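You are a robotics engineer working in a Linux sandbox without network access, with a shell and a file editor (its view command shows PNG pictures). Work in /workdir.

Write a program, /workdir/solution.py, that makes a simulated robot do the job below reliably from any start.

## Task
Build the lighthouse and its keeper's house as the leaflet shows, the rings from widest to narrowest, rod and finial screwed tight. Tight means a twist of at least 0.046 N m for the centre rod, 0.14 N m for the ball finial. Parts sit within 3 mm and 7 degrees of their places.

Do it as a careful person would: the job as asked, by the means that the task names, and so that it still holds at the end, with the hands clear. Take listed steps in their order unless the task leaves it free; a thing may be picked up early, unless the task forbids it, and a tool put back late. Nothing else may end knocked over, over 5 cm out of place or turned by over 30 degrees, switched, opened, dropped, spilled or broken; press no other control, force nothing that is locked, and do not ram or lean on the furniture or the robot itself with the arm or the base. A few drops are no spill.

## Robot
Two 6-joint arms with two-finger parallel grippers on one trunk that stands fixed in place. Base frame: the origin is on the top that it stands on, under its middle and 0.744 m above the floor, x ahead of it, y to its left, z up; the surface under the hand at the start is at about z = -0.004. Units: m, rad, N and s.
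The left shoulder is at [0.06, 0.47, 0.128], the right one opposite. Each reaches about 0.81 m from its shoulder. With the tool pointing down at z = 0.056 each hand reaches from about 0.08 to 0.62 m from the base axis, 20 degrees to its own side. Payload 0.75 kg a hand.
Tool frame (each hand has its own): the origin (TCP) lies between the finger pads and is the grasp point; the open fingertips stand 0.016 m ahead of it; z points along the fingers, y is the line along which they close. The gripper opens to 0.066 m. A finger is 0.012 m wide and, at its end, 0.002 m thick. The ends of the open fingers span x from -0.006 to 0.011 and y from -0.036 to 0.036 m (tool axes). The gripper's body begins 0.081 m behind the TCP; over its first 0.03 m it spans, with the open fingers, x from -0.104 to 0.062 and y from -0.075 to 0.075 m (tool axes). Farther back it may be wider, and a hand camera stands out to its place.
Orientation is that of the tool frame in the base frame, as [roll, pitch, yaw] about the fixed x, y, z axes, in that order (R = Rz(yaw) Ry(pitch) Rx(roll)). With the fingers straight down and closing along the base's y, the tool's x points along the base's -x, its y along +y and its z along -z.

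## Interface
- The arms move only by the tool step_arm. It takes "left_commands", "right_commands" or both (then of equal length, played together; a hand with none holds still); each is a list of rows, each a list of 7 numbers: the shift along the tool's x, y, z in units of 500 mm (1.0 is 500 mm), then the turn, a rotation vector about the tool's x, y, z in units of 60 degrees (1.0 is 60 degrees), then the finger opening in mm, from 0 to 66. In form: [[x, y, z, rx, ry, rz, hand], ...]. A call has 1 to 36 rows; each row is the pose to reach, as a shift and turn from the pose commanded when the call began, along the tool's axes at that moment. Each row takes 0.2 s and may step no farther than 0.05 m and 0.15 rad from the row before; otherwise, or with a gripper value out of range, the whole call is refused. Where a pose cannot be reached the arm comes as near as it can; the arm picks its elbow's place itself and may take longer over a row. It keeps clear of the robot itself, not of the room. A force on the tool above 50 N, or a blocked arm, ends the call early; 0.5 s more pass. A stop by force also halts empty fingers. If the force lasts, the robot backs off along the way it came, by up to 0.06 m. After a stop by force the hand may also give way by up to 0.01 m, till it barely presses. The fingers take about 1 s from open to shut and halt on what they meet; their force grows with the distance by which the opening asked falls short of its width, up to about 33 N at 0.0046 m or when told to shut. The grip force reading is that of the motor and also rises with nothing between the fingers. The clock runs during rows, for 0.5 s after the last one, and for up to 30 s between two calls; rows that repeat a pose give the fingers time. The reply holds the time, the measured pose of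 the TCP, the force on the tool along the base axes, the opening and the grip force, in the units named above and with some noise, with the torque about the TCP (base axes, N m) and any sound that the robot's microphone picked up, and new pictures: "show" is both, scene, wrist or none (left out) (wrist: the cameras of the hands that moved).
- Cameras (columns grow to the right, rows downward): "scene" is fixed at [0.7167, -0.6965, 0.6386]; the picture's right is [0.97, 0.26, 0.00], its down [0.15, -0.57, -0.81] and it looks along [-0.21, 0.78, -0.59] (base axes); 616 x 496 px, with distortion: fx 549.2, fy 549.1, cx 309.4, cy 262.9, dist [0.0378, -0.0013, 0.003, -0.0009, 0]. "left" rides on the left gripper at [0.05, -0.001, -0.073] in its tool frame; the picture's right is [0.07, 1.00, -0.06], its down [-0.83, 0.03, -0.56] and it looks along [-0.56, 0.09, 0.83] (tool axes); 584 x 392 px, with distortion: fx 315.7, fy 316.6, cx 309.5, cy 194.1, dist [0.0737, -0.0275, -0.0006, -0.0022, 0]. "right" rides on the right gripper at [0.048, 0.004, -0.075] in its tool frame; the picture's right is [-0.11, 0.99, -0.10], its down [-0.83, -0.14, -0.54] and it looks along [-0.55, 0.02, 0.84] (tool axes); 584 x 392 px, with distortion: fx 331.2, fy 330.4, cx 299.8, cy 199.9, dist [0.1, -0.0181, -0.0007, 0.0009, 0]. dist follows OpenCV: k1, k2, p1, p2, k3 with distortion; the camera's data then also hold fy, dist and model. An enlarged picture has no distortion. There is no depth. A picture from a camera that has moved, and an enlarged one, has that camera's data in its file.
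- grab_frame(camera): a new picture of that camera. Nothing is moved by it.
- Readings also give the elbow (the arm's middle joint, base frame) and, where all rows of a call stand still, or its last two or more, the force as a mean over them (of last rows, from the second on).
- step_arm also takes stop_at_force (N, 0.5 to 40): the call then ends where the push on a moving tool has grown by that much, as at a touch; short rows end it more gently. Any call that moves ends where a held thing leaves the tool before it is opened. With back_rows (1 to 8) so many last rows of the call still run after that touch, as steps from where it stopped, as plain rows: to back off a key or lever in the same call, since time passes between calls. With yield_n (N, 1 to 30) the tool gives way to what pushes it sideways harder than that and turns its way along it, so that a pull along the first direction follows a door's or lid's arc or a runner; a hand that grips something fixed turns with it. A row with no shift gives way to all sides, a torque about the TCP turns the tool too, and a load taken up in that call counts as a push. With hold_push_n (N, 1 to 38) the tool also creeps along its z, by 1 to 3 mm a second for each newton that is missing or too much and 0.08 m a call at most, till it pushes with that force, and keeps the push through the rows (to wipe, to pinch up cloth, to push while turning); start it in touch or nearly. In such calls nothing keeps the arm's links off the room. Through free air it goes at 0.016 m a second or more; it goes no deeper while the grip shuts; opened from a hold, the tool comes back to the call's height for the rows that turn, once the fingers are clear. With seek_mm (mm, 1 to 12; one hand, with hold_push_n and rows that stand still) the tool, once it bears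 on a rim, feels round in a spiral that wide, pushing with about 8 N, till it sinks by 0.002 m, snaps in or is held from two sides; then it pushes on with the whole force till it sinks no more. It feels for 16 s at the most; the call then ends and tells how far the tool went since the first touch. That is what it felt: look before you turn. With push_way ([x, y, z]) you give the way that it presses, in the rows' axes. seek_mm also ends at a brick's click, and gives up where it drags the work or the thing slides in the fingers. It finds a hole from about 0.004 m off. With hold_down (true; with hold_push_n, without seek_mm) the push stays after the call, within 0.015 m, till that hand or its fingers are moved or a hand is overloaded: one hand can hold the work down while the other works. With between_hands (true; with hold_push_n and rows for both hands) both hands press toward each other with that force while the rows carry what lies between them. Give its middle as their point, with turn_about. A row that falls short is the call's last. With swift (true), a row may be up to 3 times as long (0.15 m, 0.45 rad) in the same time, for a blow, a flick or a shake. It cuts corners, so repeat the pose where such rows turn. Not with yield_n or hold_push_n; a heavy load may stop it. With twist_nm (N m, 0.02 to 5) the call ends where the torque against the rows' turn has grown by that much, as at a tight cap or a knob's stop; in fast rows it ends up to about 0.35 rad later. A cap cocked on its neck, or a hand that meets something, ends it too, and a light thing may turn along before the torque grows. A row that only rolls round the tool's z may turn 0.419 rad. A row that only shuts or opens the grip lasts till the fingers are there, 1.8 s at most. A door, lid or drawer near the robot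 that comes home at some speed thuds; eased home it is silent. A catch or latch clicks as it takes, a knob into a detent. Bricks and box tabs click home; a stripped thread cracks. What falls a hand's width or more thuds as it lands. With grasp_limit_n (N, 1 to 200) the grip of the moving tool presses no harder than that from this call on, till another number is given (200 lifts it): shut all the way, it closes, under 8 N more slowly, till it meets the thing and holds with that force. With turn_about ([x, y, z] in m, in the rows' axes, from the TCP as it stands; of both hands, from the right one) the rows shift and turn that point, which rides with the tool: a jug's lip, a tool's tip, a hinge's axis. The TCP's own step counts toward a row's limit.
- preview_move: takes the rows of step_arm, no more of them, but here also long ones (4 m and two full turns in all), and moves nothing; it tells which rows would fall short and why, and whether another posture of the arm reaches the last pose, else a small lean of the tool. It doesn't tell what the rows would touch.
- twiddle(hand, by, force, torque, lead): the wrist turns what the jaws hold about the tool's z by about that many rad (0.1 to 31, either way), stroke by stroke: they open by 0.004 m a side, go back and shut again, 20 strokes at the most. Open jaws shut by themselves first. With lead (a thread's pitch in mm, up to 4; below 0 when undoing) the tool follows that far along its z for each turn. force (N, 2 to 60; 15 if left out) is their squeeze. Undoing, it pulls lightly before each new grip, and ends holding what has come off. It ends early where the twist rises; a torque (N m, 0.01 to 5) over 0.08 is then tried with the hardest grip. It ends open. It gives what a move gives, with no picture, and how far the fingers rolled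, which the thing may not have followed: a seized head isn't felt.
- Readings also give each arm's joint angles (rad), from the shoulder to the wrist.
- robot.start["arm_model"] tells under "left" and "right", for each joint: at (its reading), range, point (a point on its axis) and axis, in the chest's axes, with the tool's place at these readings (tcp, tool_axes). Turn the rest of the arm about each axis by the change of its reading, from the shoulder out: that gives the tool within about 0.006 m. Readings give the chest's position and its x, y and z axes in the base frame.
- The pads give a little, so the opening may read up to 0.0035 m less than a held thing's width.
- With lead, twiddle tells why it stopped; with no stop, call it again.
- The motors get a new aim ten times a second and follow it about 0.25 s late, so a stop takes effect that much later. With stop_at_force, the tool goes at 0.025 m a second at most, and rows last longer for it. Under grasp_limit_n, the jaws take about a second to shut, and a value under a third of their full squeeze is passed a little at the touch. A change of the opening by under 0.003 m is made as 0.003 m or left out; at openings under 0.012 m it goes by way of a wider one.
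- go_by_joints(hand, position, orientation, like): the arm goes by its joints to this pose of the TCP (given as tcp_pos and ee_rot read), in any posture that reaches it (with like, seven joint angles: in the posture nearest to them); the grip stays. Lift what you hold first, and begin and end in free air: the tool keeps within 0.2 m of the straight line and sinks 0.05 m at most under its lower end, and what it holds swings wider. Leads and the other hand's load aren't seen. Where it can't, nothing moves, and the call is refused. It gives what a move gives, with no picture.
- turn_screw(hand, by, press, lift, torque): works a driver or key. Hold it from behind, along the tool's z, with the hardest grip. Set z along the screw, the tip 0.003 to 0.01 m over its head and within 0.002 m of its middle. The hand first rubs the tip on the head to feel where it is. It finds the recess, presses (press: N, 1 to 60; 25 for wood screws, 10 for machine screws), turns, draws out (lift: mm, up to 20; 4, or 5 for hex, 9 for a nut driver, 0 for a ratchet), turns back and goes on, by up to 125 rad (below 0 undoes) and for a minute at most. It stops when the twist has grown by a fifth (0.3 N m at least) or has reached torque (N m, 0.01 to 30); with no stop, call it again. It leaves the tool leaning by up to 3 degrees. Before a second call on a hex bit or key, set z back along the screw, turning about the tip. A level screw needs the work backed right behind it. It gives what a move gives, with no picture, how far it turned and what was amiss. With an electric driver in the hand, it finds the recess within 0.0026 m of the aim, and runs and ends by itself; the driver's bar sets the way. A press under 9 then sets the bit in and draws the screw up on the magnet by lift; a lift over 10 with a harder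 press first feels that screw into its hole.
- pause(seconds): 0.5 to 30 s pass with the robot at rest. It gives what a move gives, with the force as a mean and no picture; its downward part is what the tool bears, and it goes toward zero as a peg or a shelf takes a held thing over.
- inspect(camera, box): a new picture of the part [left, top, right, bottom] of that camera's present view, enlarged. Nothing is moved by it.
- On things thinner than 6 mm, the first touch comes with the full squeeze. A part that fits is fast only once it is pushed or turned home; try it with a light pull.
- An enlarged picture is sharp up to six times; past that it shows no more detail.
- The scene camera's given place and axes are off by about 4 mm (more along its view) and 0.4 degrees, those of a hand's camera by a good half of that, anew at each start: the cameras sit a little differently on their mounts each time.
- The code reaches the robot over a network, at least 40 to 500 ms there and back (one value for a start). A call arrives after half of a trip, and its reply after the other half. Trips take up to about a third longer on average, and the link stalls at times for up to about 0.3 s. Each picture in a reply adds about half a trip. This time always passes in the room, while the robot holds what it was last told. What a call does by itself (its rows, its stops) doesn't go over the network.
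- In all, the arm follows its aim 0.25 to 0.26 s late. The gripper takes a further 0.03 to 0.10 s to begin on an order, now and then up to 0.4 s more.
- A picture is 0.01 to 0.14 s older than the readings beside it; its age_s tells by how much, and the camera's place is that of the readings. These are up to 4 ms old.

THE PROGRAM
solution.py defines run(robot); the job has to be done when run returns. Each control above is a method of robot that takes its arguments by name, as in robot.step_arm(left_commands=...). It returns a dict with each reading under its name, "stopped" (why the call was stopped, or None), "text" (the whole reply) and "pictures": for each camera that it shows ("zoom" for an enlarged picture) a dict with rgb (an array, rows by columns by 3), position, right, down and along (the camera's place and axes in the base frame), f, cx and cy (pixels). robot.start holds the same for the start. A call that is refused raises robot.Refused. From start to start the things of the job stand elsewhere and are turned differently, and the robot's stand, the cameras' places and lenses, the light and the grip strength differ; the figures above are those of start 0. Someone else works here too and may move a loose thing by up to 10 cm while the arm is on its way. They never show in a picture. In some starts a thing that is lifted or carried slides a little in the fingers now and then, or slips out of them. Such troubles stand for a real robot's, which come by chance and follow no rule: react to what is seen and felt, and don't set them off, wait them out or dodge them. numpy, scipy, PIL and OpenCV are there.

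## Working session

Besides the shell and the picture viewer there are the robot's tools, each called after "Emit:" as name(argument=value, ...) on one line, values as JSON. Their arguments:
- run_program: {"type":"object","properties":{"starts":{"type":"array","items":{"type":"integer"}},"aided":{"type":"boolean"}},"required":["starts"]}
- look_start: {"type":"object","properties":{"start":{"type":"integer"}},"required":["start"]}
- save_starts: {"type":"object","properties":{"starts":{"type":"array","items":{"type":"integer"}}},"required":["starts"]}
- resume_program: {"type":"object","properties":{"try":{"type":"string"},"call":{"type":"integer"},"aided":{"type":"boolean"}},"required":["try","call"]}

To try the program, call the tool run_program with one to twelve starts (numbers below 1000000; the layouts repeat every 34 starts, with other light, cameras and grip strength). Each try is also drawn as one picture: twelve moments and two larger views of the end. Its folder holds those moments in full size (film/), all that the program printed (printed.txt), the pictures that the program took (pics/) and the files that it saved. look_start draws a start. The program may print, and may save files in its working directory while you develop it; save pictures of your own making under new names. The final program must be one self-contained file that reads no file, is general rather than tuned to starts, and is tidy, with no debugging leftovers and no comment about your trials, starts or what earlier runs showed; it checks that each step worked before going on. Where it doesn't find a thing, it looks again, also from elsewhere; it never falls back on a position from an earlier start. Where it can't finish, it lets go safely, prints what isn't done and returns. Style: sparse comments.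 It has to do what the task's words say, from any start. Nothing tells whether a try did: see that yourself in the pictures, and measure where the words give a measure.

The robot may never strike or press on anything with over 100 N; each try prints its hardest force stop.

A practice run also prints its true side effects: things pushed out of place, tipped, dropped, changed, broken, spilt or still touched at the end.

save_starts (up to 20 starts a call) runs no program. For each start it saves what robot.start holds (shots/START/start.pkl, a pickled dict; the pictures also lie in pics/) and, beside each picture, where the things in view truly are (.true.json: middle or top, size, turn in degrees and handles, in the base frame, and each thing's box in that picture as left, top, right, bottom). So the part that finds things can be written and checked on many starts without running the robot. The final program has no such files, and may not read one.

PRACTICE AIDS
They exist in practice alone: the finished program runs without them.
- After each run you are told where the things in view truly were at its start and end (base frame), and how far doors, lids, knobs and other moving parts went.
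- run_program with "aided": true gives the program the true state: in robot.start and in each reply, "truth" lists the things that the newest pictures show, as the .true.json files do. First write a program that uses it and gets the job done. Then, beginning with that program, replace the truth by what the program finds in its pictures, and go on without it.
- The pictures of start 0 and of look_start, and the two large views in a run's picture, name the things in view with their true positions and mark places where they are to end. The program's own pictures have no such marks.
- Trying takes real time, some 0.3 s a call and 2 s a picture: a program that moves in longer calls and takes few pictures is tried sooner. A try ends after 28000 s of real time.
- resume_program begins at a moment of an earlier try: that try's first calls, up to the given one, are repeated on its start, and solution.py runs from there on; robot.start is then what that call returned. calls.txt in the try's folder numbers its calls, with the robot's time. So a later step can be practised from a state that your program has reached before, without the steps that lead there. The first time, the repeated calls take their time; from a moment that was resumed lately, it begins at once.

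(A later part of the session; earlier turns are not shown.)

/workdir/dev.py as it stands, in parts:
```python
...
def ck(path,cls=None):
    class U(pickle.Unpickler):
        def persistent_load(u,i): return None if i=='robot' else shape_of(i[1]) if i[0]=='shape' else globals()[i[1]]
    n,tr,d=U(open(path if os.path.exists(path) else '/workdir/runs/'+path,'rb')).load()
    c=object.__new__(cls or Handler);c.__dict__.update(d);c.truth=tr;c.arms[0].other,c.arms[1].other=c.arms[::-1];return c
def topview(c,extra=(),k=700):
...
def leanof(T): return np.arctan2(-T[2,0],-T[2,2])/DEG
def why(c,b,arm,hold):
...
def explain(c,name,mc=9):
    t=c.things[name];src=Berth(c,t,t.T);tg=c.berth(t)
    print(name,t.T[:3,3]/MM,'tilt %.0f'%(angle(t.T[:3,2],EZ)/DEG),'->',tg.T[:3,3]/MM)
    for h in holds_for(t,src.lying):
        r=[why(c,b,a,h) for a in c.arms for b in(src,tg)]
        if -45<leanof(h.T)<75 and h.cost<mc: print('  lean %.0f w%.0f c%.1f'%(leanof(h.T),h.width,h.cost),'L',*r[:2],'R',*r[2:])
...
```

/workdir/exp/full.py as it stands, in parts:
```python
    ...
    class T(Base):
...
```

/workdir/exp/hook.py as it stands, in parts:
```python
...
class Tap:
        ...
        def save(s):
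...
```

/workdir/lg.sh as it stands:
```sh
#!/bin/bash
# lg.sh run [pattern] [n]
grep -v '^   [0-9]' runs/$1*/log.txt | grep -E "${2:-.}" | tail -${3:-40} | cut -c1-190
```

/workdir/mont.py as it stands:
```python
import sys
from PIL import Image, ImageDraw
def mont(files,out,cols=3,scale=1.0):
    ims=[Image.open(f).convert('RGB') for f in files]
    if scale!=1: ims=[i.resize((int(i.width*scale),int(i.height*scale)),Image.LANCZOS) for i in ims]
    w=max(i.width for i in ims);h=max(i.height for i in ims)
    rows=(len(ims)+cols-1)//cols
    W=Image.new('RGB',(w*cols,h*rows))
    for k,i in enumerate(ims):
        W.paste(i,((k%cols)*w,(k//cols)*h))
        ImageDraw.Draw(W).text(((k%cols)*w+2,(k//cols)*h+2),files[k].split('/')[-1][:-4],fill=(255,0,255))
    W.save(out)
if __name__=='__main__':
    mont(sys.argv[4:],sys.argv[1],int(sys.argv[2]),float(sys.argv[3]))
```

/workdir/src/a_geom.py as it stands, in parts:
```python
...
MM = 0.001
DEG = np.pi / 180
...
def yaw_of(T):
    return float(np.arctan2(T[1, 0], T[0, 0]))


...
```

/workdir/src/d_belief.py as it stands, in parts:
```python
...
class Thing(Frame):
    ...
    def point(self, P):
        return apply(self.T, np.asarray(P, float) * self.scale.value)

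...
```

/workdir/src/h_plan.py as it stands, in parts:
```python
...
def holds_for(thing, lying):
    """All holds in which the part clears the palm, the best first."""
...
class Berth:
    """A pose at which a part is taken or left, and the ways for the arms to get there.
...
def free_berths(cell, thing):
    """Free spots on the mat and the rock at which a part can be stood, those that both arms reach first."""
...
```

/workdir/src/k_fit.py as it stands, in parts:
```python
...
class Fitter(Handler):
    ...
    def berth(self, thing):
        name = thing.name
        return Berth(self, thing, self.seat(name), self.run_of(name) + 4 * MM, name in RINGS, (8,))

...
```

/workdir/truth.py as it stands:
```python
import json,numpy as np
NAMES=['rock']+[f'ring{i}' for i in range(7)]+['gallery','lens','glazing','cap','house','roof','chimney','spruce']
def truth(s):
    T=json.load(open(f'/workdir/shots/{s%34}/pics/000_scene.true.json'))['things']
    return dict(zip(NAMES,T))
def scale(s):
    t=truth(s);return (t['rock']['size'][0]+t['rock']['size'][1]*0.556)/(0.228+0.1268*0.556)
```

```bash
cd /workdir && ./lg.sh 031_start145 . 20; cat > t19.py <<'E'
from dev import *
c=ck('031_start145/ck129.pkl',Builder)
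explain(c,'roof')
Image.fromarray(topview(c)).save('v/top.png')
print(c.truth['roof'])
E
./py t19.py
```

```text
#133 t288 r568 SETBACK no hand can bring the roof to its place < step route
#135 t324 r593 STEP roof
#135 t324 r640 SETBACK no hand can bring the roof to its place < step route
#137 t359 r664 STEP roof
#137 t359 r717 SETBACK no hand can bring the roof to its place < step route
#139 t395 r740 STEP roof
#139 t395 r785 SETBACK no hand can bring the roof to its place < step route
#141 t430 r819 STEP roof
#141 t430 r855 SETBACK no hand can bring the roof to its place < step route
#143 t465 r884 STEP roof
#143 t465 r917 SETBACK no hand can bring the roof to its place < step route
#145 t500 r951 STEP roof
#145 t500 r985 SETBACK no hand can bring the roof to its place < step route
#147 t534 r1016 STEP roof
#147 t534 r1059 SETBACK no hand can bring the roof to its place < step route
#149 t569 r1089 STEP roof
#149 t569 r1126 SETBACK no hand can bring the roof to its place < step route
#151 t604 r1157 STEP roof
#151 t604 r1192 SETBACK no hand can bring the roof to its place < step route
#156 t648 r1231 FINISHED ['roof', 'chimney', 'rod', 'ring 1', 'ring 2', 'ring 3', 'ring 4', 'ring 5', 'ring 6', 'ring 7', 'gallery', 'lens', 'glazing', 'cap', 'finial']
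roof [ 452.56 -382.49    1.84] tilt 0 -> [443.62 -54.05  51.24]
  lean 30 w56 c0.0 L reach OK1.3 R OK0.7 U-43(s1)
  lean 42 w56 c0.1 L reach OK0.9 R OK0.7 U-40(s0)
  lean 18 w56 c0.2 L reach reach R OK0.6 U-45(s0)
  lean 52 w56 c0.4 L reach OK1.5 R OK0.8 U-40(s0)
  lean 58 w56 c0.5 L reach OK3.0 R OK0.9 U-38(s0)
  lean 30 w56 c0.5 L reach OK1.4 R OK0.6 U-44(s1)
  lean 5 w56 c0.6 L reach reach R OK0.6 U-44(s2)
  lean 42 w56 c0.6 L reach OK0.8 R OK0.7 U-40(s0)
  lean -15 w56 c0.7 L reach reach R OK0.6 U-45(s0)
  lean 18 w56 c0.7 L reach reach R OK0.6 U-45(s0)
  lean -30 w56 c0.8 L reach OK1.2 R OK0.7 U-44(s1)
  lean 52 w56 c0.9 L reach OK0.9 R OK0.7 U-38(s0)
  lean -42 w56 c1.0 L reach OK0.9 R OK0.7 U-40(s0)
  lean 58 w56 c1.0 L reach OK2.0 R OK0.8 U-38(s0)
  lean 62 w56 c1.1 L reach OK4.6 R p0(s0) U-36(s0)
  lean 5 w56 c1.1 L reach reach R OK0.5 U-42(s3)
  lean 66 w56 c1.2 L reach OK7.7 R p-7(s0) U-35(s0)
  lean -15 w56 c1.2 L reach reach R OK0.6 U-45(s0)
  lean 72 w56 c1.3 L reach F-10(s0) R p-23(s0) U-38(s0)
  lean -30 w56 c1.3 L reach OK1.3 R OK0.6 U-45(s1)
  lean -42 w56 c1.5 L reach OK0.9 R OK0.6 U-40(s0)
  lean 62 w56 c1.6 L reach OK2.4 R OK2.1 U-35(s0)
  lean 66 w56 c1.7 L reach F-0(s0) R p-2(s0) U-34(s0)
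  lean 72 w56 c1.8 L reach F-11(s0) R p-12(s0) U-36(s0)
  lean 30 w50 c2.5 L reach OK0.9 R OK0.9 U-19(s0)
  lean 42 w50 c2.6 L reach OK0.8 R OK1.1 U-12(s0)
  lean 18 w50 c2.7 L reach reach R OK0.7 U-30(s0)
  lean 52 w50 c2.9 L reach OK0.8 R OK0.9 U-11(s0)
  lean 58 w50 c3.0 L reach OK0.9 R p-2(s0) U-8(s0)
  lean 5 w50 c3.1 L reach reach R OK0.6 U-41(s1)
  lean -15 w50 c3.2 L reach reach R OK0.6 U-31(s0)
  lean -30 w50 c3.3 L reach OK0.9 R OK0.7 U-18(s0)
  lean -42 w50 c3.5 L reach OK0.8 R OK1.1 U-12(s0)
  lean 62 w50 c3.6 L reach OK0.9 R p-9(s0) U-6(s0)
  lean 66 w50 c3.7 L reach OK1.6 R p-16(s0) U-5(s0)
  lean 72 w50 c3.8 L reach p1(s0) R p-26(s0) U-5(s0)
{'name': 'house roof', 'centre': [0.458, -0.37, 0.012], 'size': [0.056, 0.05, 0.029], 'yaw': -16.0, 'tilt': 0, 'foot_top_z': [-0.002, 0.027]}
```

View /workdir/v/top.png

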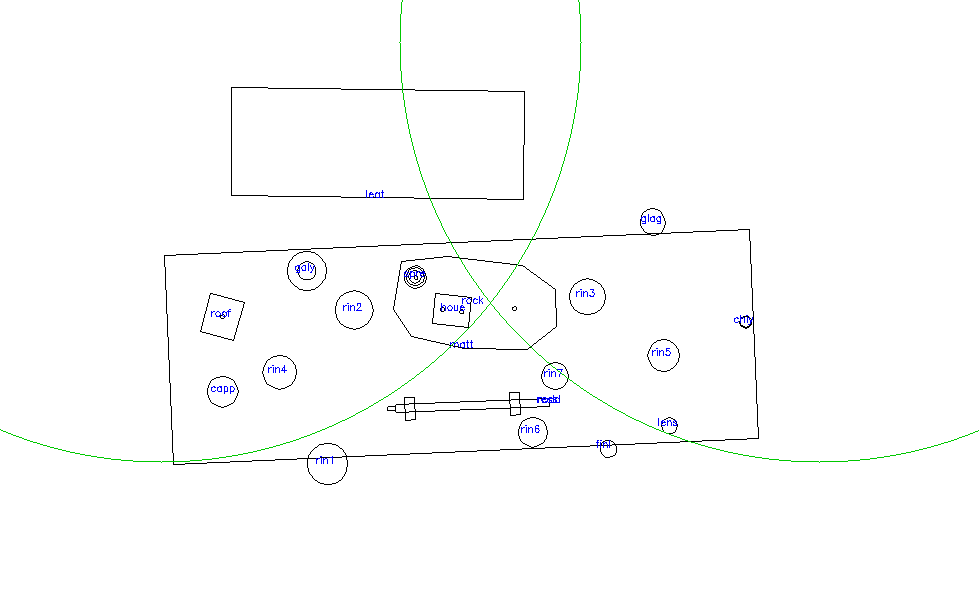

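```bash
cd /workdir && cat t10.py; cat src/f_arm.py
```

```text
from dev import *
L=pickle.load(open('layouts.pkl','rb'))
def world(s):
    c=Finder(SimpleNamespace(start=start(s)));c.scale.value=kscale(s);c.table.value=L[s]['table']
    for n,T in L[s].items():
        if n!='table': c.put(n,T,spread(1,1))
    for n in('mat','leaflet'): c.things[n].value[2,3]=0
    if 'finial' in c.things: f=c.things['finial'];c.put('finial',pose((*f.T[:2,3],c.level(f.T[None,:3,3])[0])),spread(1,1))
    m=c.things['mat'];r=c.put('rod',m.place(84.5,7.5+114),spread(1,1));y=yaw_of(m.T)-np.pi/2;z=c.table.T[2,3]+MAT
    c.put('rod',pose((*r.T[:2,3],z+0.0155),rz(y)@ry(np.pi/2)),spread(1,1));c.put('rests',pose((*r.T[:2,3],z),rz(y)),spread(1,1))
    return c
def go(s):
    seed=s//100;s%=100
    if L[s] is None or 'rod' not in L[s]: return f'{s} -'
    c=world(s);o=[];t0=time.time();c.__class__=Builder
    if seed:
        g=np.random.default_rng(seed*100+s);lf=c.things['leaflet'];lf.value=nudged(lf.value,spread((12,12,0),(0,0,3))*g.normal(size=6))
        c.table.value=nudged(c.table.value,spread((12,12,5),(0,0,1))*g.normal(size=6))
    for n,(on,at,run) in SEATS.items():
        if n not in c.things: continue
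        t=c.things[n];tg=c.berth(t);T=tg.T;src=Berth(c,t,t.T);r='';c1=0
        try:
            pick,b=route(c,src,tg)
            if b is not tg: r=pick.arm.side[0]+'>'+'R'*int(c.on_rock(b.T[None,:3,3])[0]);c1=transfer(c,src,b)[0];src=b
            cost,pick=transfer(c,src,tg)
            if max(cost,c1)>6 or 'R' in r: o.append(f"{n[:2]+n[-1]}:{r}{pick.arm.side[0]}{leanof(pick.grasp):.0f}({c1:.0f},{cost:.0f})")
        except Setback: o.append(n+':FAIL')
        c.put(n,T,spread(1,1),c.things[on])
        if n in SCREWED:
            P=c.around(n,0.003,0.03)
            a,g,br=widest_swing(c,t,3 if n=='finial' else 190,6,HOLDS[n][2]+14,P)
            o.append(f'[{a.side[0]}{len(g)*6-12} L{g[0].lean/DEG:.0f}'+(f' b{br.cost:.1f} s{c.sight(br.arm.camera,P,[t,t.root],br.arm.true_pose(br.path[0])@br.arm.camera.value):.1f}]' if br else ' NOBRACE]'))
    return f'{seed*100+s} {time.time()-t0:.0f}s '+' '.join(o)
if __name__=='__main__':
    from multiprocessing import Pool
    with Pool(2) as P:
        for r in P.imap(go,list(map(int,sys.argv[1:])) or range(34)): print(r,flush=True)


class Setback(Exception):
    """A step did not work; it may on another attempt."""


class Arm:
    """One arm: where its readings put it, where it truly is, and how to move it finely.

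    The joints stick, so each stays put till its aim has crossed a band; aims are set at the band's edge."""
    FAULTS = np.r_[spread(3, (0.3, 0.3, 0.1)), np.full(3, 3 * MM), 0.015, 0.02, 0.025, 0.05, 0.04, 0.05,
                   np.full(6, 0.012), 0, 0.002, 0.004, 0.012, 0.012, 0, np.full(6, 0.004)]
    STIFFNESS = np.array([165.0, 210, 420, 60, 100, 20])
    USUAL = np.array([0.6, 0.3, 1.4, 0.0, 1.0, 0.0])

    def __init__(self, robot, side, belief):
        self.robot, self.side, self.belief = robot, side, belief
        start = robot.start
        self.chain = Chain(start['arm_model'][side], np.array(start['chest position']))
        self.real = copy.copy(self.chain)
        self.value, self.span = np.zeros(len(self.FAULTS)), None
        belief.doubt(self, self.FAULTS)
        self.q = np.array(start[side + '_joint angles'])[Chain.JOINTS]
        self.edges = np.zeros((2, 6))
        self.opening, self.limit = 66.0, 200.0
        self.held = self.stance = self.other = None
        self.take(start)
        self.halt()
        self.trunk = Thing('trunk', TRUNK, pose(self.chain.shoulder), Scale(MM))
        mount = inv(self.reading) @ camera_pose(start['pictures'][side])
        self.camera = belief.doubt(Camera(side, start['pictures'][side], mount, self), spread(2.5, 0.3))

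    def take(self, reply):
        side, before = self.side, self.q
        self.reading = pose(reply[side + '_tcp_pos'], Rotation.from_euler('xyz', reply[side + '_ee_rot']).as_matrix())
        self.q = self.chain.refine(np.array(reply[side + '_joint angles'])[Chain.JOINTS], self.reading)
        self.width, self.squeeze = reply[side + '_width'] / MM, reply[side + '_finger_force']
        self.force, self.torque = np.array(reply[side + '_contact_force']), np.array(reply[side + '_ft_torque'])
        moved = norm(self.q - before)
        keep = np.exp(-0.5 * (moved / 0.6) ** 2 - moved / 5)
        self.belief.fade(slice(self.span.stop - 6, self.span.stop), keep, self.FAULTS[-6:])
        self.value = np.r_[self.value[:-6], keep * self.value[-6:]]
        self.move(0)

    def halt(self):
        self.aim, self.commanded, self.adrift = self.q.copy(), self.reading, True

    def move(self, d):
        self.value = self.value + d
        self.real.lengths = self.chain.lengths + self.value[6:9]
        self.base = nudged(pose(self.chain.shoulder), self.value[:6]) @ pose(-self.chain.shoulder)
        self.T = self.true_pose(self.q)

    @property
    def empty(self):
        return self.width < 5 or self.squeeze < 2

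    def causes(self, q):
        return np.hstack([np.eye(6), np.diag(q - self.USUAL), np.diag(self.chain.gravity(q)), np.eye(6)])

    def bent(self, q):
        return q + self.causes(q) @ self.value[9:]

    def true_pose(self, q):
        return self.base @ self.real.fk(self.bent(q))

    def slopes(self, size):
        q = self.bent(self.q)
        T, points, _ = self.real.frames(q)
        J = np.zeros((6, size))
        links = np.vstack([unit([points[2] - points[1], points[3] - points[2], T[:3, 2]]).T, np.zeros((3, 3))])
        J[:, self.span] = np.hstack([carried(T[:3, 3] - points[0]), links, self.real.jacobian(q) @ self.causes(self.q)])
        return J

    def postures(self, T):
        """The readings at which the tool is truly at T."""
        found = []
        for true in self.real.ik(inv(self.base) @ T):
            q = 2 * true - self.bent(true)
            found.append(q + true - self.bent(q))
        return found

    def near(self, T, q=None):
        """The posture for T that follows on from q, or None."""
        q = self.q if q is None else q
        found = [q + wrap(p - q) for p in self.postures(T)]
        best = min(found, key=lambda p: norm(p - q), default=None)
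        return best if best is not None and self.room(best) > 0 else None

    def room(self, q):
        """How far the posture is from the joints' ends and from a straight elbow."""
        return min(np.minimum(q - self.chain.low, self.chain.high - q).min() - 0.06,
                   0.7 * (q[2] - self.chain.crank - 0.14))

    def strain(self, q):
        """How awkward a posture is: near a limit, with a straight wrist, or twisted."""
        return ((0.12 / (self.room(q) + 0.02)) ** 2 + (0.33 / (abs(q[4]) + 0.01)) ** 4
                + 0.08 * q[3] ** 2 + 0.02 * q[5] ** 2)

    def parts(self, q=None, opening=None):
        """Fingers, palm, forearm and upper arm, now or in another posture."""
        T, points, axes = self.real.frames(self.bent(self.q if q is None else q))
        opening = round(2 * (self.width if opening is None else opening)) / 2
        links = [pose(points[k], np.c_[cross(axes[1], z), axes[1], z])
                 for k in (2, 1) for z in [unit(points[k + 1] - points[k])]]
        return [Thing(f'{self.side} {name}', shape, self.base @ at, Scale(MM)) for name, shape, at in
                zip(('fingers', 'palm', 'forearm', 'upper arm'), (finger_shape(opening), PALM, FOREARM, UPPER_ARM),
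                    (T, T, *links))]

    def between(self, a, b):
        """Postures from one to another, all joints turning evenly."""
        tips = [self.chain.fk(q)[:3, 3] for q in (a, (a + b) / 2, b)]
        n = int(max(abs(b - a).max() / 0.07, (norm(tips[1] - tips[0]) + norm(tips[2] - tips[1])) / 0.02)) + 2
        return np.linspace(a, b, n + 1)[1:]

    def line(self, T, step=0.012):
        """Postures along the straight way to T, or None."""
        q, d = self.q, gap(self.T, T)
        n, path = int(max(norm(d[:3]) / step, norm(d[3:]) / (5 * step))) + 2, []
        for k in range(n):
            q = self.near(nudged(self.T, d * np.sin((k + 1) / n * np.pi / 2)), q)
            if q is None:
                return None
            path.append(q)
        return path

    def glide(self, T, step=0.012, learn=0.15):
        path = self.line(T, step)
        if path is None:
            raise Setback(f'the {self.side} arm does not reach so far')
        self.follow(path + path[-1:], learn)

    def grip(self, opening, limit=None):
        self.opening = opening
        options = {} if limit in (None, self.limit) else {'grasp_limit_n': limit}
        self.limit = limit or self.limit
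        self.send([self.aim] * 2, **options)

    def lean_on(self, force):
        """The lead of the aims that presses straight down with so many newtons."""
        return -force * self.chain.jacobian(self.q)[2] / self.STIFFNESS

    def press(self, force):
        """Press down for a moment."""
        rest, push = self.aim, self.lean_on(force)
        self.send([rest + share * push for share in (0.3, 0.6, 0.85, 1, 1, 1, 0.6, 0.2, 0)])

    def bear_down(self, force):
        """Press down till the next move."""
        rest, push = self.aim, self.lean_on(force)
        self.send([rest + share * push for share in (0.2, 0.4, 0.6, 0.8, 1)])

    def band(self, q):
        """The lead of the aim at which each joint begins to move down, and up."""
        load = self.chain.gravity(q)
        middle = load * (0, -0.003, -0.0019, 0, 0, 0)
        half = np.array([0.003, 0.006, 0.009, 0.004, 0.005, 0.004]) + abs(load) * (0, 0.00165, 0, 0, 0, 0)
        return np.array([middle - half, middle + half]) + self.edges

    def send(self, aims, **options):
        """Play joint aims as rows."""
        poses, last = [], self.aim
        for aim in aims:
            step = gap(self.chain.fk(last), self.chain.fk(aim))
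            n = int(max(norm(step[:3]) / 0.045, norm(step[3:]) / 0.135, abs(aim - last).max() / 0.2)) + 1
            poses += [last + (aim - last) * (k + 1) / n for k in range(n)]
            last = aim
        for first in range(0, len(poses), 36):
            batch = poses[first:first + 36]
            moves = [inv(self.commanded) @ self.chain.fk(aim) for aim in batch]
            rows = [[*map(float, np.r_[D[:3, 3] / 0.5, rotvec(D[:3, :3]) / (60 * DEG)]), float(self.opening)]
                    for D in moves]
            reply = self.robot.step_arm(**{self.side + '_commands': rows}, **options)
            self.aim, self.commanded = batch[-1], self.chain.fk(batch[-1])
            self.take(reply)
            self.other.take(reply)
            if reply['stopped']:
                self.other.halt()
            if reply['stopped'] or 'out of reach' in reply['text']:
                self.halt()
                raise Setback(f'the {self.side} arm was stopped on its way')

    def follow(self, path, learn=0.15):
        """Lead the joints through the postures of a path."""
        aims, last, lead = [], self.q, self.aim - self.q
        way = np.zeros(6)
        for q in path:
            moving = abs(q - last) > 0.0008
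            turned = moving & (np.sign(q - last) != way)
            way = np.where(moving, np.sign(q - last), way)
            band = self.band(q)
            before, lead = lead, np.where(way > 0, band[1], np.where(way < 0, band[0], lead))
            if (abs(lead - before) * turned > 0.008).any():
                aims.append(last + lead)
            aims.append(q + lead)
            last = np.where(moving, q, last)
        self.send(aims)
        short = learn * np.clip(path[-1] - self.q, -0.012, 0.012) * (not self.adrift)
        self.edges += short * np.array([np.where(way < 0, 1, 0.5), np.where(way > 0, 1, 0.5)]) * abs(way)
        self.edges = np.clip(self.edges, -0.025, 0.025)

    def jump(self, q):
        """Go to a posture by the robot's own joint move, which also pins down what is commanded."""
        T = self.chain.fk(q)
        reply = self.robot.go_by_joints(hand=self.side, position=T[:3, 3].tolist(), like=np.insert(q, 2, 0).tolist(),
                                        orientation=Rotation.from_matrix(T[:3, :3]).as_euler('xyz').tolist())
        self.aim, self.commanded, self.adrift = q.copy(), T, False
        self.take(reply)
```

```bash
cd /workdir && cat > t19.py <<'E'
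from dev import *
c=ck('031_start145/ck129.pkl',Builder)
t=c.things['roof'];src=Berth(c,t,t.T);tg=c.berth(t)
lf=c.things['leaflet'];print(lf.point(lf.shape.corners)/MM)
H=holds_for(t,False)
for k,b in enumerate(free_berths(c,t)):
    if k>45: break
    L=[why(c,b,c.arms[0],h) for h in H if 25<leanof(h.T)<70]
    R=[why(c,b,c.arms[1],h) for h in H if 25<leanof(h.T)<70]
    def best(X):
        ok=[x for x in X if x.startswith('OK')]
        if ok: return min(ok)
        X=[x for x in X if x!='reach']
        return max(X,key=lambda x:float(x[1:].split('(')[0])) if X else 'reach'
    print((b.T[:3,3]/MM).round(),round(yaw_of(b.T)/DEG),best(L),best(R))
E
./py t19.py; python3 mont.py v/m.png 2 0.6 runs/031_start145/film.png
```

```text
[[ 279.26 -369.79   -5.86]
 [ 284.61   48.16   -3.37]
 [ 134.09   48.54  256.14]
 [ 128.74 -369.41  253.64]
 [ 275.26 -369.74   -5.8 ]
 [ 280.61   48.21   -3.31]
 [ 130.09   48.6   256.2 ]
 [ 124.74 -369.36  253.71]]
[397.  11.  19.] -141 OK0.7 U-32(s2)
[397.  16.  19.] 129 OK0.9 U-34(s1)
[397.  11.  19.] -163 OK0.7 U-24(s0)
[396.   1.  19.] -118 OK0.7 U-27(s19)
[397.  16.  19.] 107 OK0.8 U-26(s0)
[396.   1.  19.] 152 OK0.8 U-24(s20)
[396.   1.  19.] 84 OK0.7 U-23(s0)
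[395.  -4.  19.] 129 OK0.9 U-25(s2)
[398.  21.  19.] 84 OK0.7 U-28(s0)
[397.  16.  19.] 174 OK0.7 U-25(s0)
[395.  -9.  19.] -141 OK0.7 U-25(s2)
[398.  21.  19.] 152 OK0.7 U-32(s32)
[394. -19.  19.] 84 OK0.7 U-19(s0)
[399.  31.  19.] -163 OK0.8 U-28(s0)
[394. -19.  19.] -118 OK0.7 U-19(s23)
[399.  36.  19.] 107 OK0.7 U-30(s0)
[417.   9.  19.] -141 OK0.8 U-33(s12)
[398.  21.  19.] -118 OK0.7 U-34(s32)
[400.  41.  19.] 84 OK0.7 U-34(s0)
[399.  36.  19.] 174 OK0.8 U-31(s0)
[417.  14.  19.] 129 OK1.7 U-37(s2)
[399.  31.  19.] -141 OK0.8 U-35(s1)
[400.  41.  19.] -118 OK0.7 U-43(s48)
[392. -39.  19.] 84 OK0.7 U-14(s0)
[399.  36.  19.] 129 OK0.8 U-34(s1)
[400.  41.  19.] 152 OK0.7 U-40(s40)
[477.  12.  19.] 152 OK0.9 U-31(s1)
[478.  17.  19.] -118 OK0.8 U-33(s2)
[359.  83.   1.] 48 OK0.9 U-33(s2)
[477.  12.  19.] 84 OK0.8 U-22(s0)
[358. 103.   1.] 138 OK0.7 U-39(s1)
[476.   3.  19.] 174 OK0.7 U-19(s0)
[406.  50.  19.] -141 OK0.8 U-40(s1)
[358. 103.   1.] 48 OK0.8 U-40(s1)
[358. 103.   1.] 25 OK0.7 U-38(s0)
[412.  60.  19.] -118 OK0.7 U-45(s0)
[359.  83.   1.] 138 OK1.5 U-32(s2)
[477.  12.  19.] 129 OK0.8 U-40(s0)
[359.  93.   1.] 160 OK0.8 U-40(s1)
[359.  83.   1.] 70 OK0.7 U-43(s1)
[472.  13.  19.] -163 OK0.7 U-24(s1)
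[358. 103.   1.] 115 OK0.7 U-34(s1)
[478.  17.  19.] -141 OK0.7 U-42(s0)
[412.  60.  19.] 152 OK0.9 U-45(s20)
[412.  60.  19.] 129 OK0.8 U-40(s1)
[358. 113.   1.] 93 OK0.6 U-39(s1)
```

View /workdir/pano/145.png

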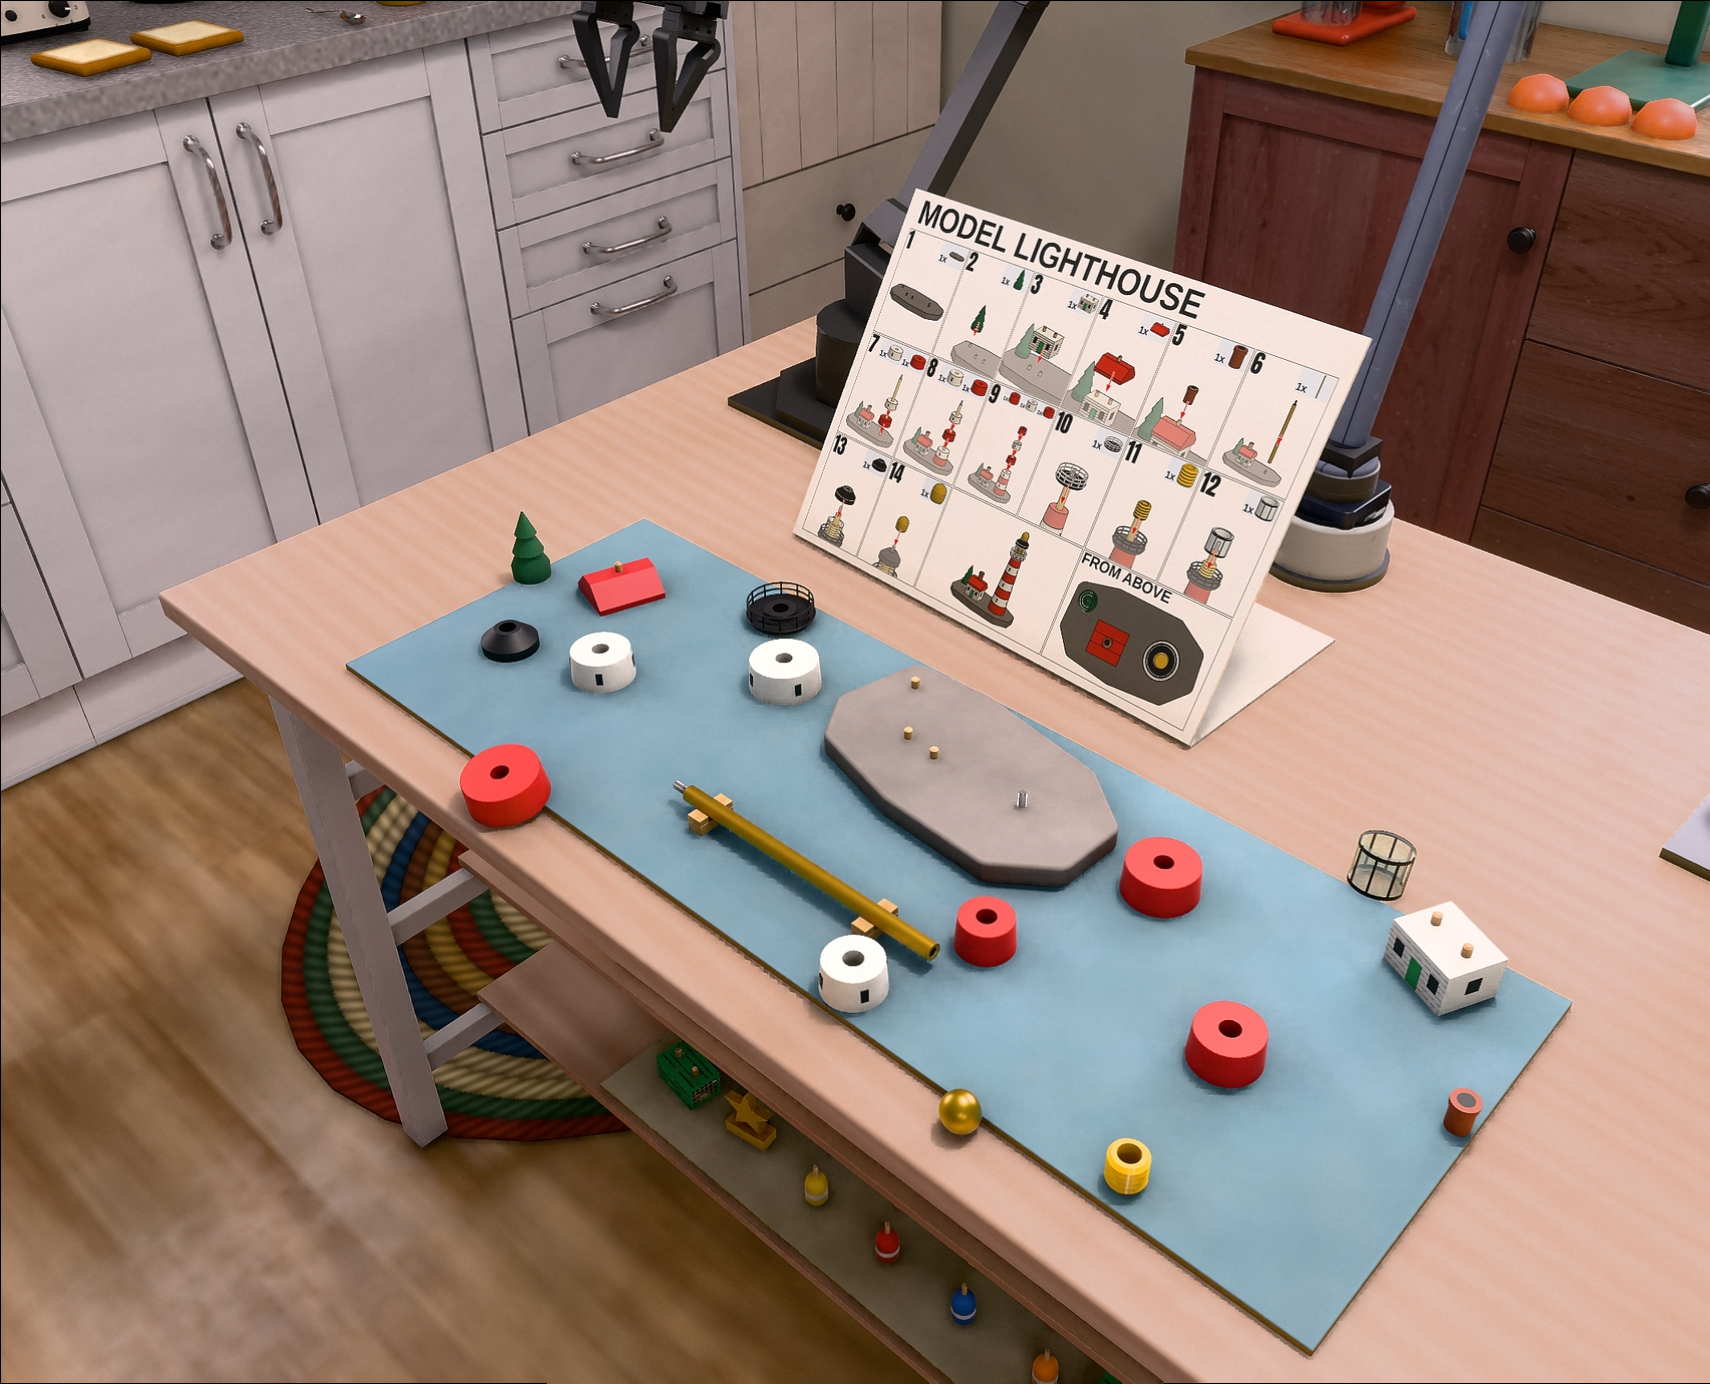

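```bash
cd /workdir && cat > t19.py <<'E'
from dev import *
c=ck('031_start145/ck129.pkl',Builder)
t=c.things['roof'];src=Berth(c,t,t.T);tg=c.berth(t)
H=holds_for(t,False)
B=list(free_berths(c,t));print(len(B))
for k,b in enumerate(B):
    if not -0.24<b.T[1,3]<-0.05: continue
    L=[why(c,b,c.arms[0],h) for h in H if 15<leanof(h.T)<70]
    R=[why(c,b,c.arms[1],h) for h in H if -50<leanof(h.T)<70]
    def best(X):
        ok=[x for x in X if x.startswith('OK')]
        if ok: return min(ok)
        X=[x for x in X if x!='reach']
        return max(X,key=lambda x:float(x[1:].split('(')[0])) if X else 'reach'
    if best(L)!='reach': print(k,(b.T[:3,3]/MM).round(),round(yaw_of(b.T)/DEG),best(L),best(R))
E
./py t19.py
```

```text
1213
105 [ 371. -177.    2.] 3 p-9(s1) OK0.8
108 [ 371. -177.    2.] 93 p-11(s1) OK0.7
109 [ 444. -115.   19.] 84 f-0(s3) OK5.8
116 [ 370. -167.    2.] 138 f-0(s1) OK0.7
117 [ 371. -177.    2.] 48 F-2(s1) OK0.7
118 [538. -69.   2.] 93 p-2(s17) U-5(s0)
119 [ 371. -177.    2.] 25 f-5(s120) OK0.7
120 [527. -70.   2.] 70 p-9(s2) U-6(s0)
122 [ 371. -177.    2.] 115 f-5(s290) OK0.6
123 [538. -69.   2.] 3 OK12.8 p-2(s0)
127 [528. -90.   2.] 70 p-9(s2) p-2(s0)
129 [528. -80.   2.] 160 p-8(s1) p-2(s0)
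131 [ 372. -197.    2.] 3 p-7(s2) OK0.9
136 [ 371. -187.    2.] 138 F-4(s5) OK0.7
141 [ 372. -197.    2.] 115 p-6(s2) OK0.9
143 [ 372. -197.    2.] 25 p-3(s2) OK1.3
144 [ 372. -197.    2.] 93 p-8(s2) OK0.8
146 [528. -90.   2.] 3 p-3(s18) U-1(s0)
147 [538. -79.   2.] 115 OK4.3 U-27(s0)
153 [529. -99.   2.] 160 p-11(s8) OK8.6
158 [528. -90.   2.] 138 p-10(s1) U-11(s1)
163 [ 519. -110.    2.] 70 p-11(s22) U0(s0)
170 [ 511. -150.    2.] 48 p-8(s20) U-3(s2)
175 [529. -99.   2.] 48 p-8(s5) p-9(s1)
190 [ 511. -150.    2.] 138 p-10(s26) U-3(s2)
202 [ 520. -130.    2.] 138 p-8(s6) U-5(s4)
206 [ 520. -120.    2.] 48 p-9(s3) U-9(s2)
226 [ 520. -140.    2.] 25 p-8(s7) OK2.1
233 [ 501. -151.    2.] 25 p-10(s4) OK3.4
236 [ 530. -119.    2.] 115 p-5(s7) U-0(s2)
239 [ 531. -139.    2.] 115 p-16(s21) OK3.6
246 [ 491. -151.    2.] 48 p-5(s9) U-2(s4)
247 [ 501. -161.    2.] 115 p-13(s14) OK4.5
261 [ 510. -140.    2.] 115 p-8(s26) OK1.9
326 [ 531. -139.    2.] 48 p-11(s33) U-2(s2)
373 [ 502. -171.    2.] 25 p-16(s22) OK5.1
402 [628. -65.   2.] 48 p-10(s3799) U-18(s2)
```

```bash
cd /workdir && ./lg.sh 031_start158 . 200 | sed -n '8,50p' | cut -c1-130; grep -n 'chimney' runs/031_start158/log.txt | grep '^[0-9]*:   [0-9]' | head -50 | cut -c1-170; head -c 600 runs/031_start158/calls.txt
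```

```text
#126 t191 r294 DONE spruce [-0.  0.  0.] rock [460.2 -49.9] 71.1
#126 t191 r294 STEP house
#126 t191 r297 pick left lean 30 cost 0.6
#137 t215 r323 width 40.5/41.7 sq 33 [ 0.5 -0.1  0.3  0.1  0.1 -0.1]
#144 t227 r340 let go drop 0
#148 t230 r345 pick right lean 30 cost 0.7
#156 t250 r365 width 40.5/41.7 sq 33 [ 1.3  0.1 -0.7 -0.1 -0.1  0.3]
    164 thread [-13.1  -1.8  59.3] tilt 0.3 rock [460.2 -50.2] 71.0 [15.6 12.7 -1.1]
    168 line_up [-1.2  0.5  9.3] tilt 0.5 rock [460.2 -50.2] 70.8 [1.6 0.7 4.1]
    172 line_up [-0.1 -1.9 11.7] tilt 0.5 rock [460.2 -50.2] 70.8 [ 1.1  1.6 -6.5]
    176 line_up [ 2.2  1.9 12.3] tilt 0.5 rock [460.2 -50.3] 70.8 [-2.9 -2.   1.7]
    180 line_up [-3.3  0.8  7.7] tilt 0.4 rock [460.2 -50.3] 70.7 [1.2 1.4 3.4]
    184 line_up [-1.3 -0.4 10. ] tilt 0.4 rock [460.2 -50.3] 70.7 [-12.2 -10.2  -0.3]
    188 thread [-0.1  0.5  1.6] tilt 0.3 rock [460.3 -50.2] 70.7 [3.9 1.5 4.9]
    193 press_home [ 0.2  0.1 -0.5] tilt 0.2 rock [460.4 -50.2] 70.7 [-1.   0.1  3.1]
    197 press_home [ 0.2 -0.1 -0.5] tilt 0.1 rock [460.4 -50.3] 70.7 [3.5 3.2 7.3]
#197 t284 r438 let go drop 0
    202 sits [ 0.3 -0.1 -0.4] tilt 0.1 rock [460.3 -50.3] 70.8 
#202 t289 r449 DONE house [0. 0. 0.] rock [460.3 -50.3] 70.8
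#202 t289 r449 STEP roof
#202 t289 r449 pick right lean -15 cost 0.6
#210 t306 r466 width 54.6/55.6 sq 32 [-0.6  0.  -1.1 -0.1 -0.1 -0. ]
    218 thread [ 1.2  2.2 61.2] tilt 0.3 rock [460.2 -50.3] 70.9 [-14.9 -18.7  -5.7]
    222 line_up [-0.9 -0.3  8.6] tilt 0.7 rock [460.4 -50.3] 70.8 [3.3 5.7 5. ]
    226 line_up [-0.2  0.7 10.8] tilt 0.2 rock [460.3 -50.3] 70.8 [16.2 19.   0.3]
    230 line_up [ 1.6 -1.5 13.7] tilt 0.6 rock [460.4 -50.3] 70.8 [ 7.6  9.5 -4.1]
    234 line_up [-1.4  0.7  8.2] tilt 0.1 rock [460.3 -50.3] 70.9 [13.4 14.9 -1.1]
    238 line_up [-0.3  0.3 11.2] tilt 0.2 rock [460.4 -50.3] 70.9 [-13.  -14.   -3.5]
    242 thread [ 0.5 -0.3  3.2] tilt 0.1 rock [460.3 -50.3] 70.9 [0.3 0.8 3.8]
    247 press_home [ 0.  -0.  -0.2] tilt 0.2 rock [460.4 -50.3] 70.9 [-3.4 -4.6  2.6]
    251 press_home [ 0.1 -0.  -0.2] tilt 0.2 rock [460.3 -50.2] 70.9 [-1.3 -1.3  6.6]
#251 t344 r554 let go drop 0
    256 sits [ 0.   0.  -0.2] tilt 0.3 rock [460.4 -50.2] 70.9 
#256 t349 r562 DONE roof [-0. -0.  0.] rock [460.4 -50.2] 70.9
#256 t349 r562 STEP chimney
#261 t365 r577 SETBACK lost sight of the chimney < step examine examine
#263 t372 r583 STEP chimney
#274 t377 r599 survey scene 1 missing ['chimney']
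#279 t387 r610 survey left 1 missing ['chimney']
#284 t392 r620 survey left 1 missing ['chimney']
#290 t402 r633 survey right 1 missing ['chimney']
#295 t408 r641 survey right 1 missing ['chimney']
#301 t420 r654 survey left 1 missing ['chimney']
374:   261s chimney  NO sh0.98 n8 su10 d[-15.9   6.2   2.6  -2.3  -2.1  -3.5] err[-116.2 -557.6    2.4] tilt 90.0/87
494:   394s chimney  sh0.77 n38 su12 d[-10.6 -11.7   5.2  -1.9   3.8  -3.9] err[-127.  -569.1    7.7] tilt 85.8/87
497:   397r chimney  sh0.50 n152 su8 d[ 3.3 10.3  4.9  0.3  0.1 -0.7] err[-123.7 -561.6   11.4] tilt 85.6/87
498:   399r chimney  sh0.50 n222 su1 d[-0.6 -0.2 -0.2  0.1 -0.1  0.2] err[-124.1 -561.9   11.3] tilt 85.7/87
499:   401r chimney  NO sh0.48 n245 su1 d[ 0.1 -0.4  0.2  0.  -0.  -0. ] err[-124.1 -561.9   11.3] tilt 85.7/87
604:   519s chimney  sh0.84 n22 su0 d[-0.5 -2.6  0.7 -0.7  1.5  0. ] err[-133.1 -557.     5.1] tilt 1.7/87
607:   522r chimney  sh0.72 n90 su2 d[ 4.6 -1.3  1.3 -0.3 -0.5 -0.1] err[-130.3 -557.3    5.9] tilt 1.5/87
608:   524r chimney  MOVED sh0.93 n42 su2 d[-9.1 -3.7 -0.3  0.   0.1 -0.1] err[-139.2 -561.     5.8] tilt 1.6/87
663:   589s chimney  sh0.69 n22 su1 d[ 2.6  4.2 -1.8 -0.8  1.5 -0. ] err[-132.  -563.9    2.5] tilt 1.7/87
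666:   592r chimney  sh0.85 n32 su3 d[-3.6 -1.7  1.2  0.3 -0.2 -0. ] err[-134.3 -565.5    2.1] tilt 1.4/87
667:   594r chimney  sh0.72 n58 su1 d[-0.   0.5  0.3  0.1  0.4  0.3] err[-134.3 -565.1    2.3] tilt 1.8/87
668:   596r chimney  sh0.70 n59 su1 d[ 0.3 -0.  -0.1 -0.2 -0.3 -0.4] err[-134.2 -565.1    2.2] tilt 1.5/87
669:   598r chimney  sh0.71 n65 su0 d[-0.1 -0.1 -0.1  0.1  0.   0.1] err[-134.3 -565.2    2.2] tilt 1.5/87
1 1.2 s go_by_joints
2 2.3 s go_by_joints
3 4.4 s go_by_joints
4 6.5 s go_by_joints
5 6.5 s inspect
6 6.7 s inspect
7 6.8 s inspect
8 6.9 s inspect
9 7.0 s inspect
10 7.1 s inspect
11 7.2 s inspect
12 7.3 s inspect
13 7.4 s inspect
14 30.2 s step_arm
15 30.2 s inspect
16 30.4 s inspect
17 30.5 s inspect
18 30.6 s inspect
19 35.8 s step_arm
20 35.9 s inspect
21 36.0 s inspect
22 36.1 s inspect
23 36.2 s inspect
24 42.2 s step_arm
25 46.0 s step_arm
26 46.0 s inspect
27 46.2 s inspect
28 46.3 s inspect
29 46.4 s inspect
30 51.6 s step_arm
31 51.7 s inspect
32 51.8 s inspect
33 51.9 s inspect
34 
```

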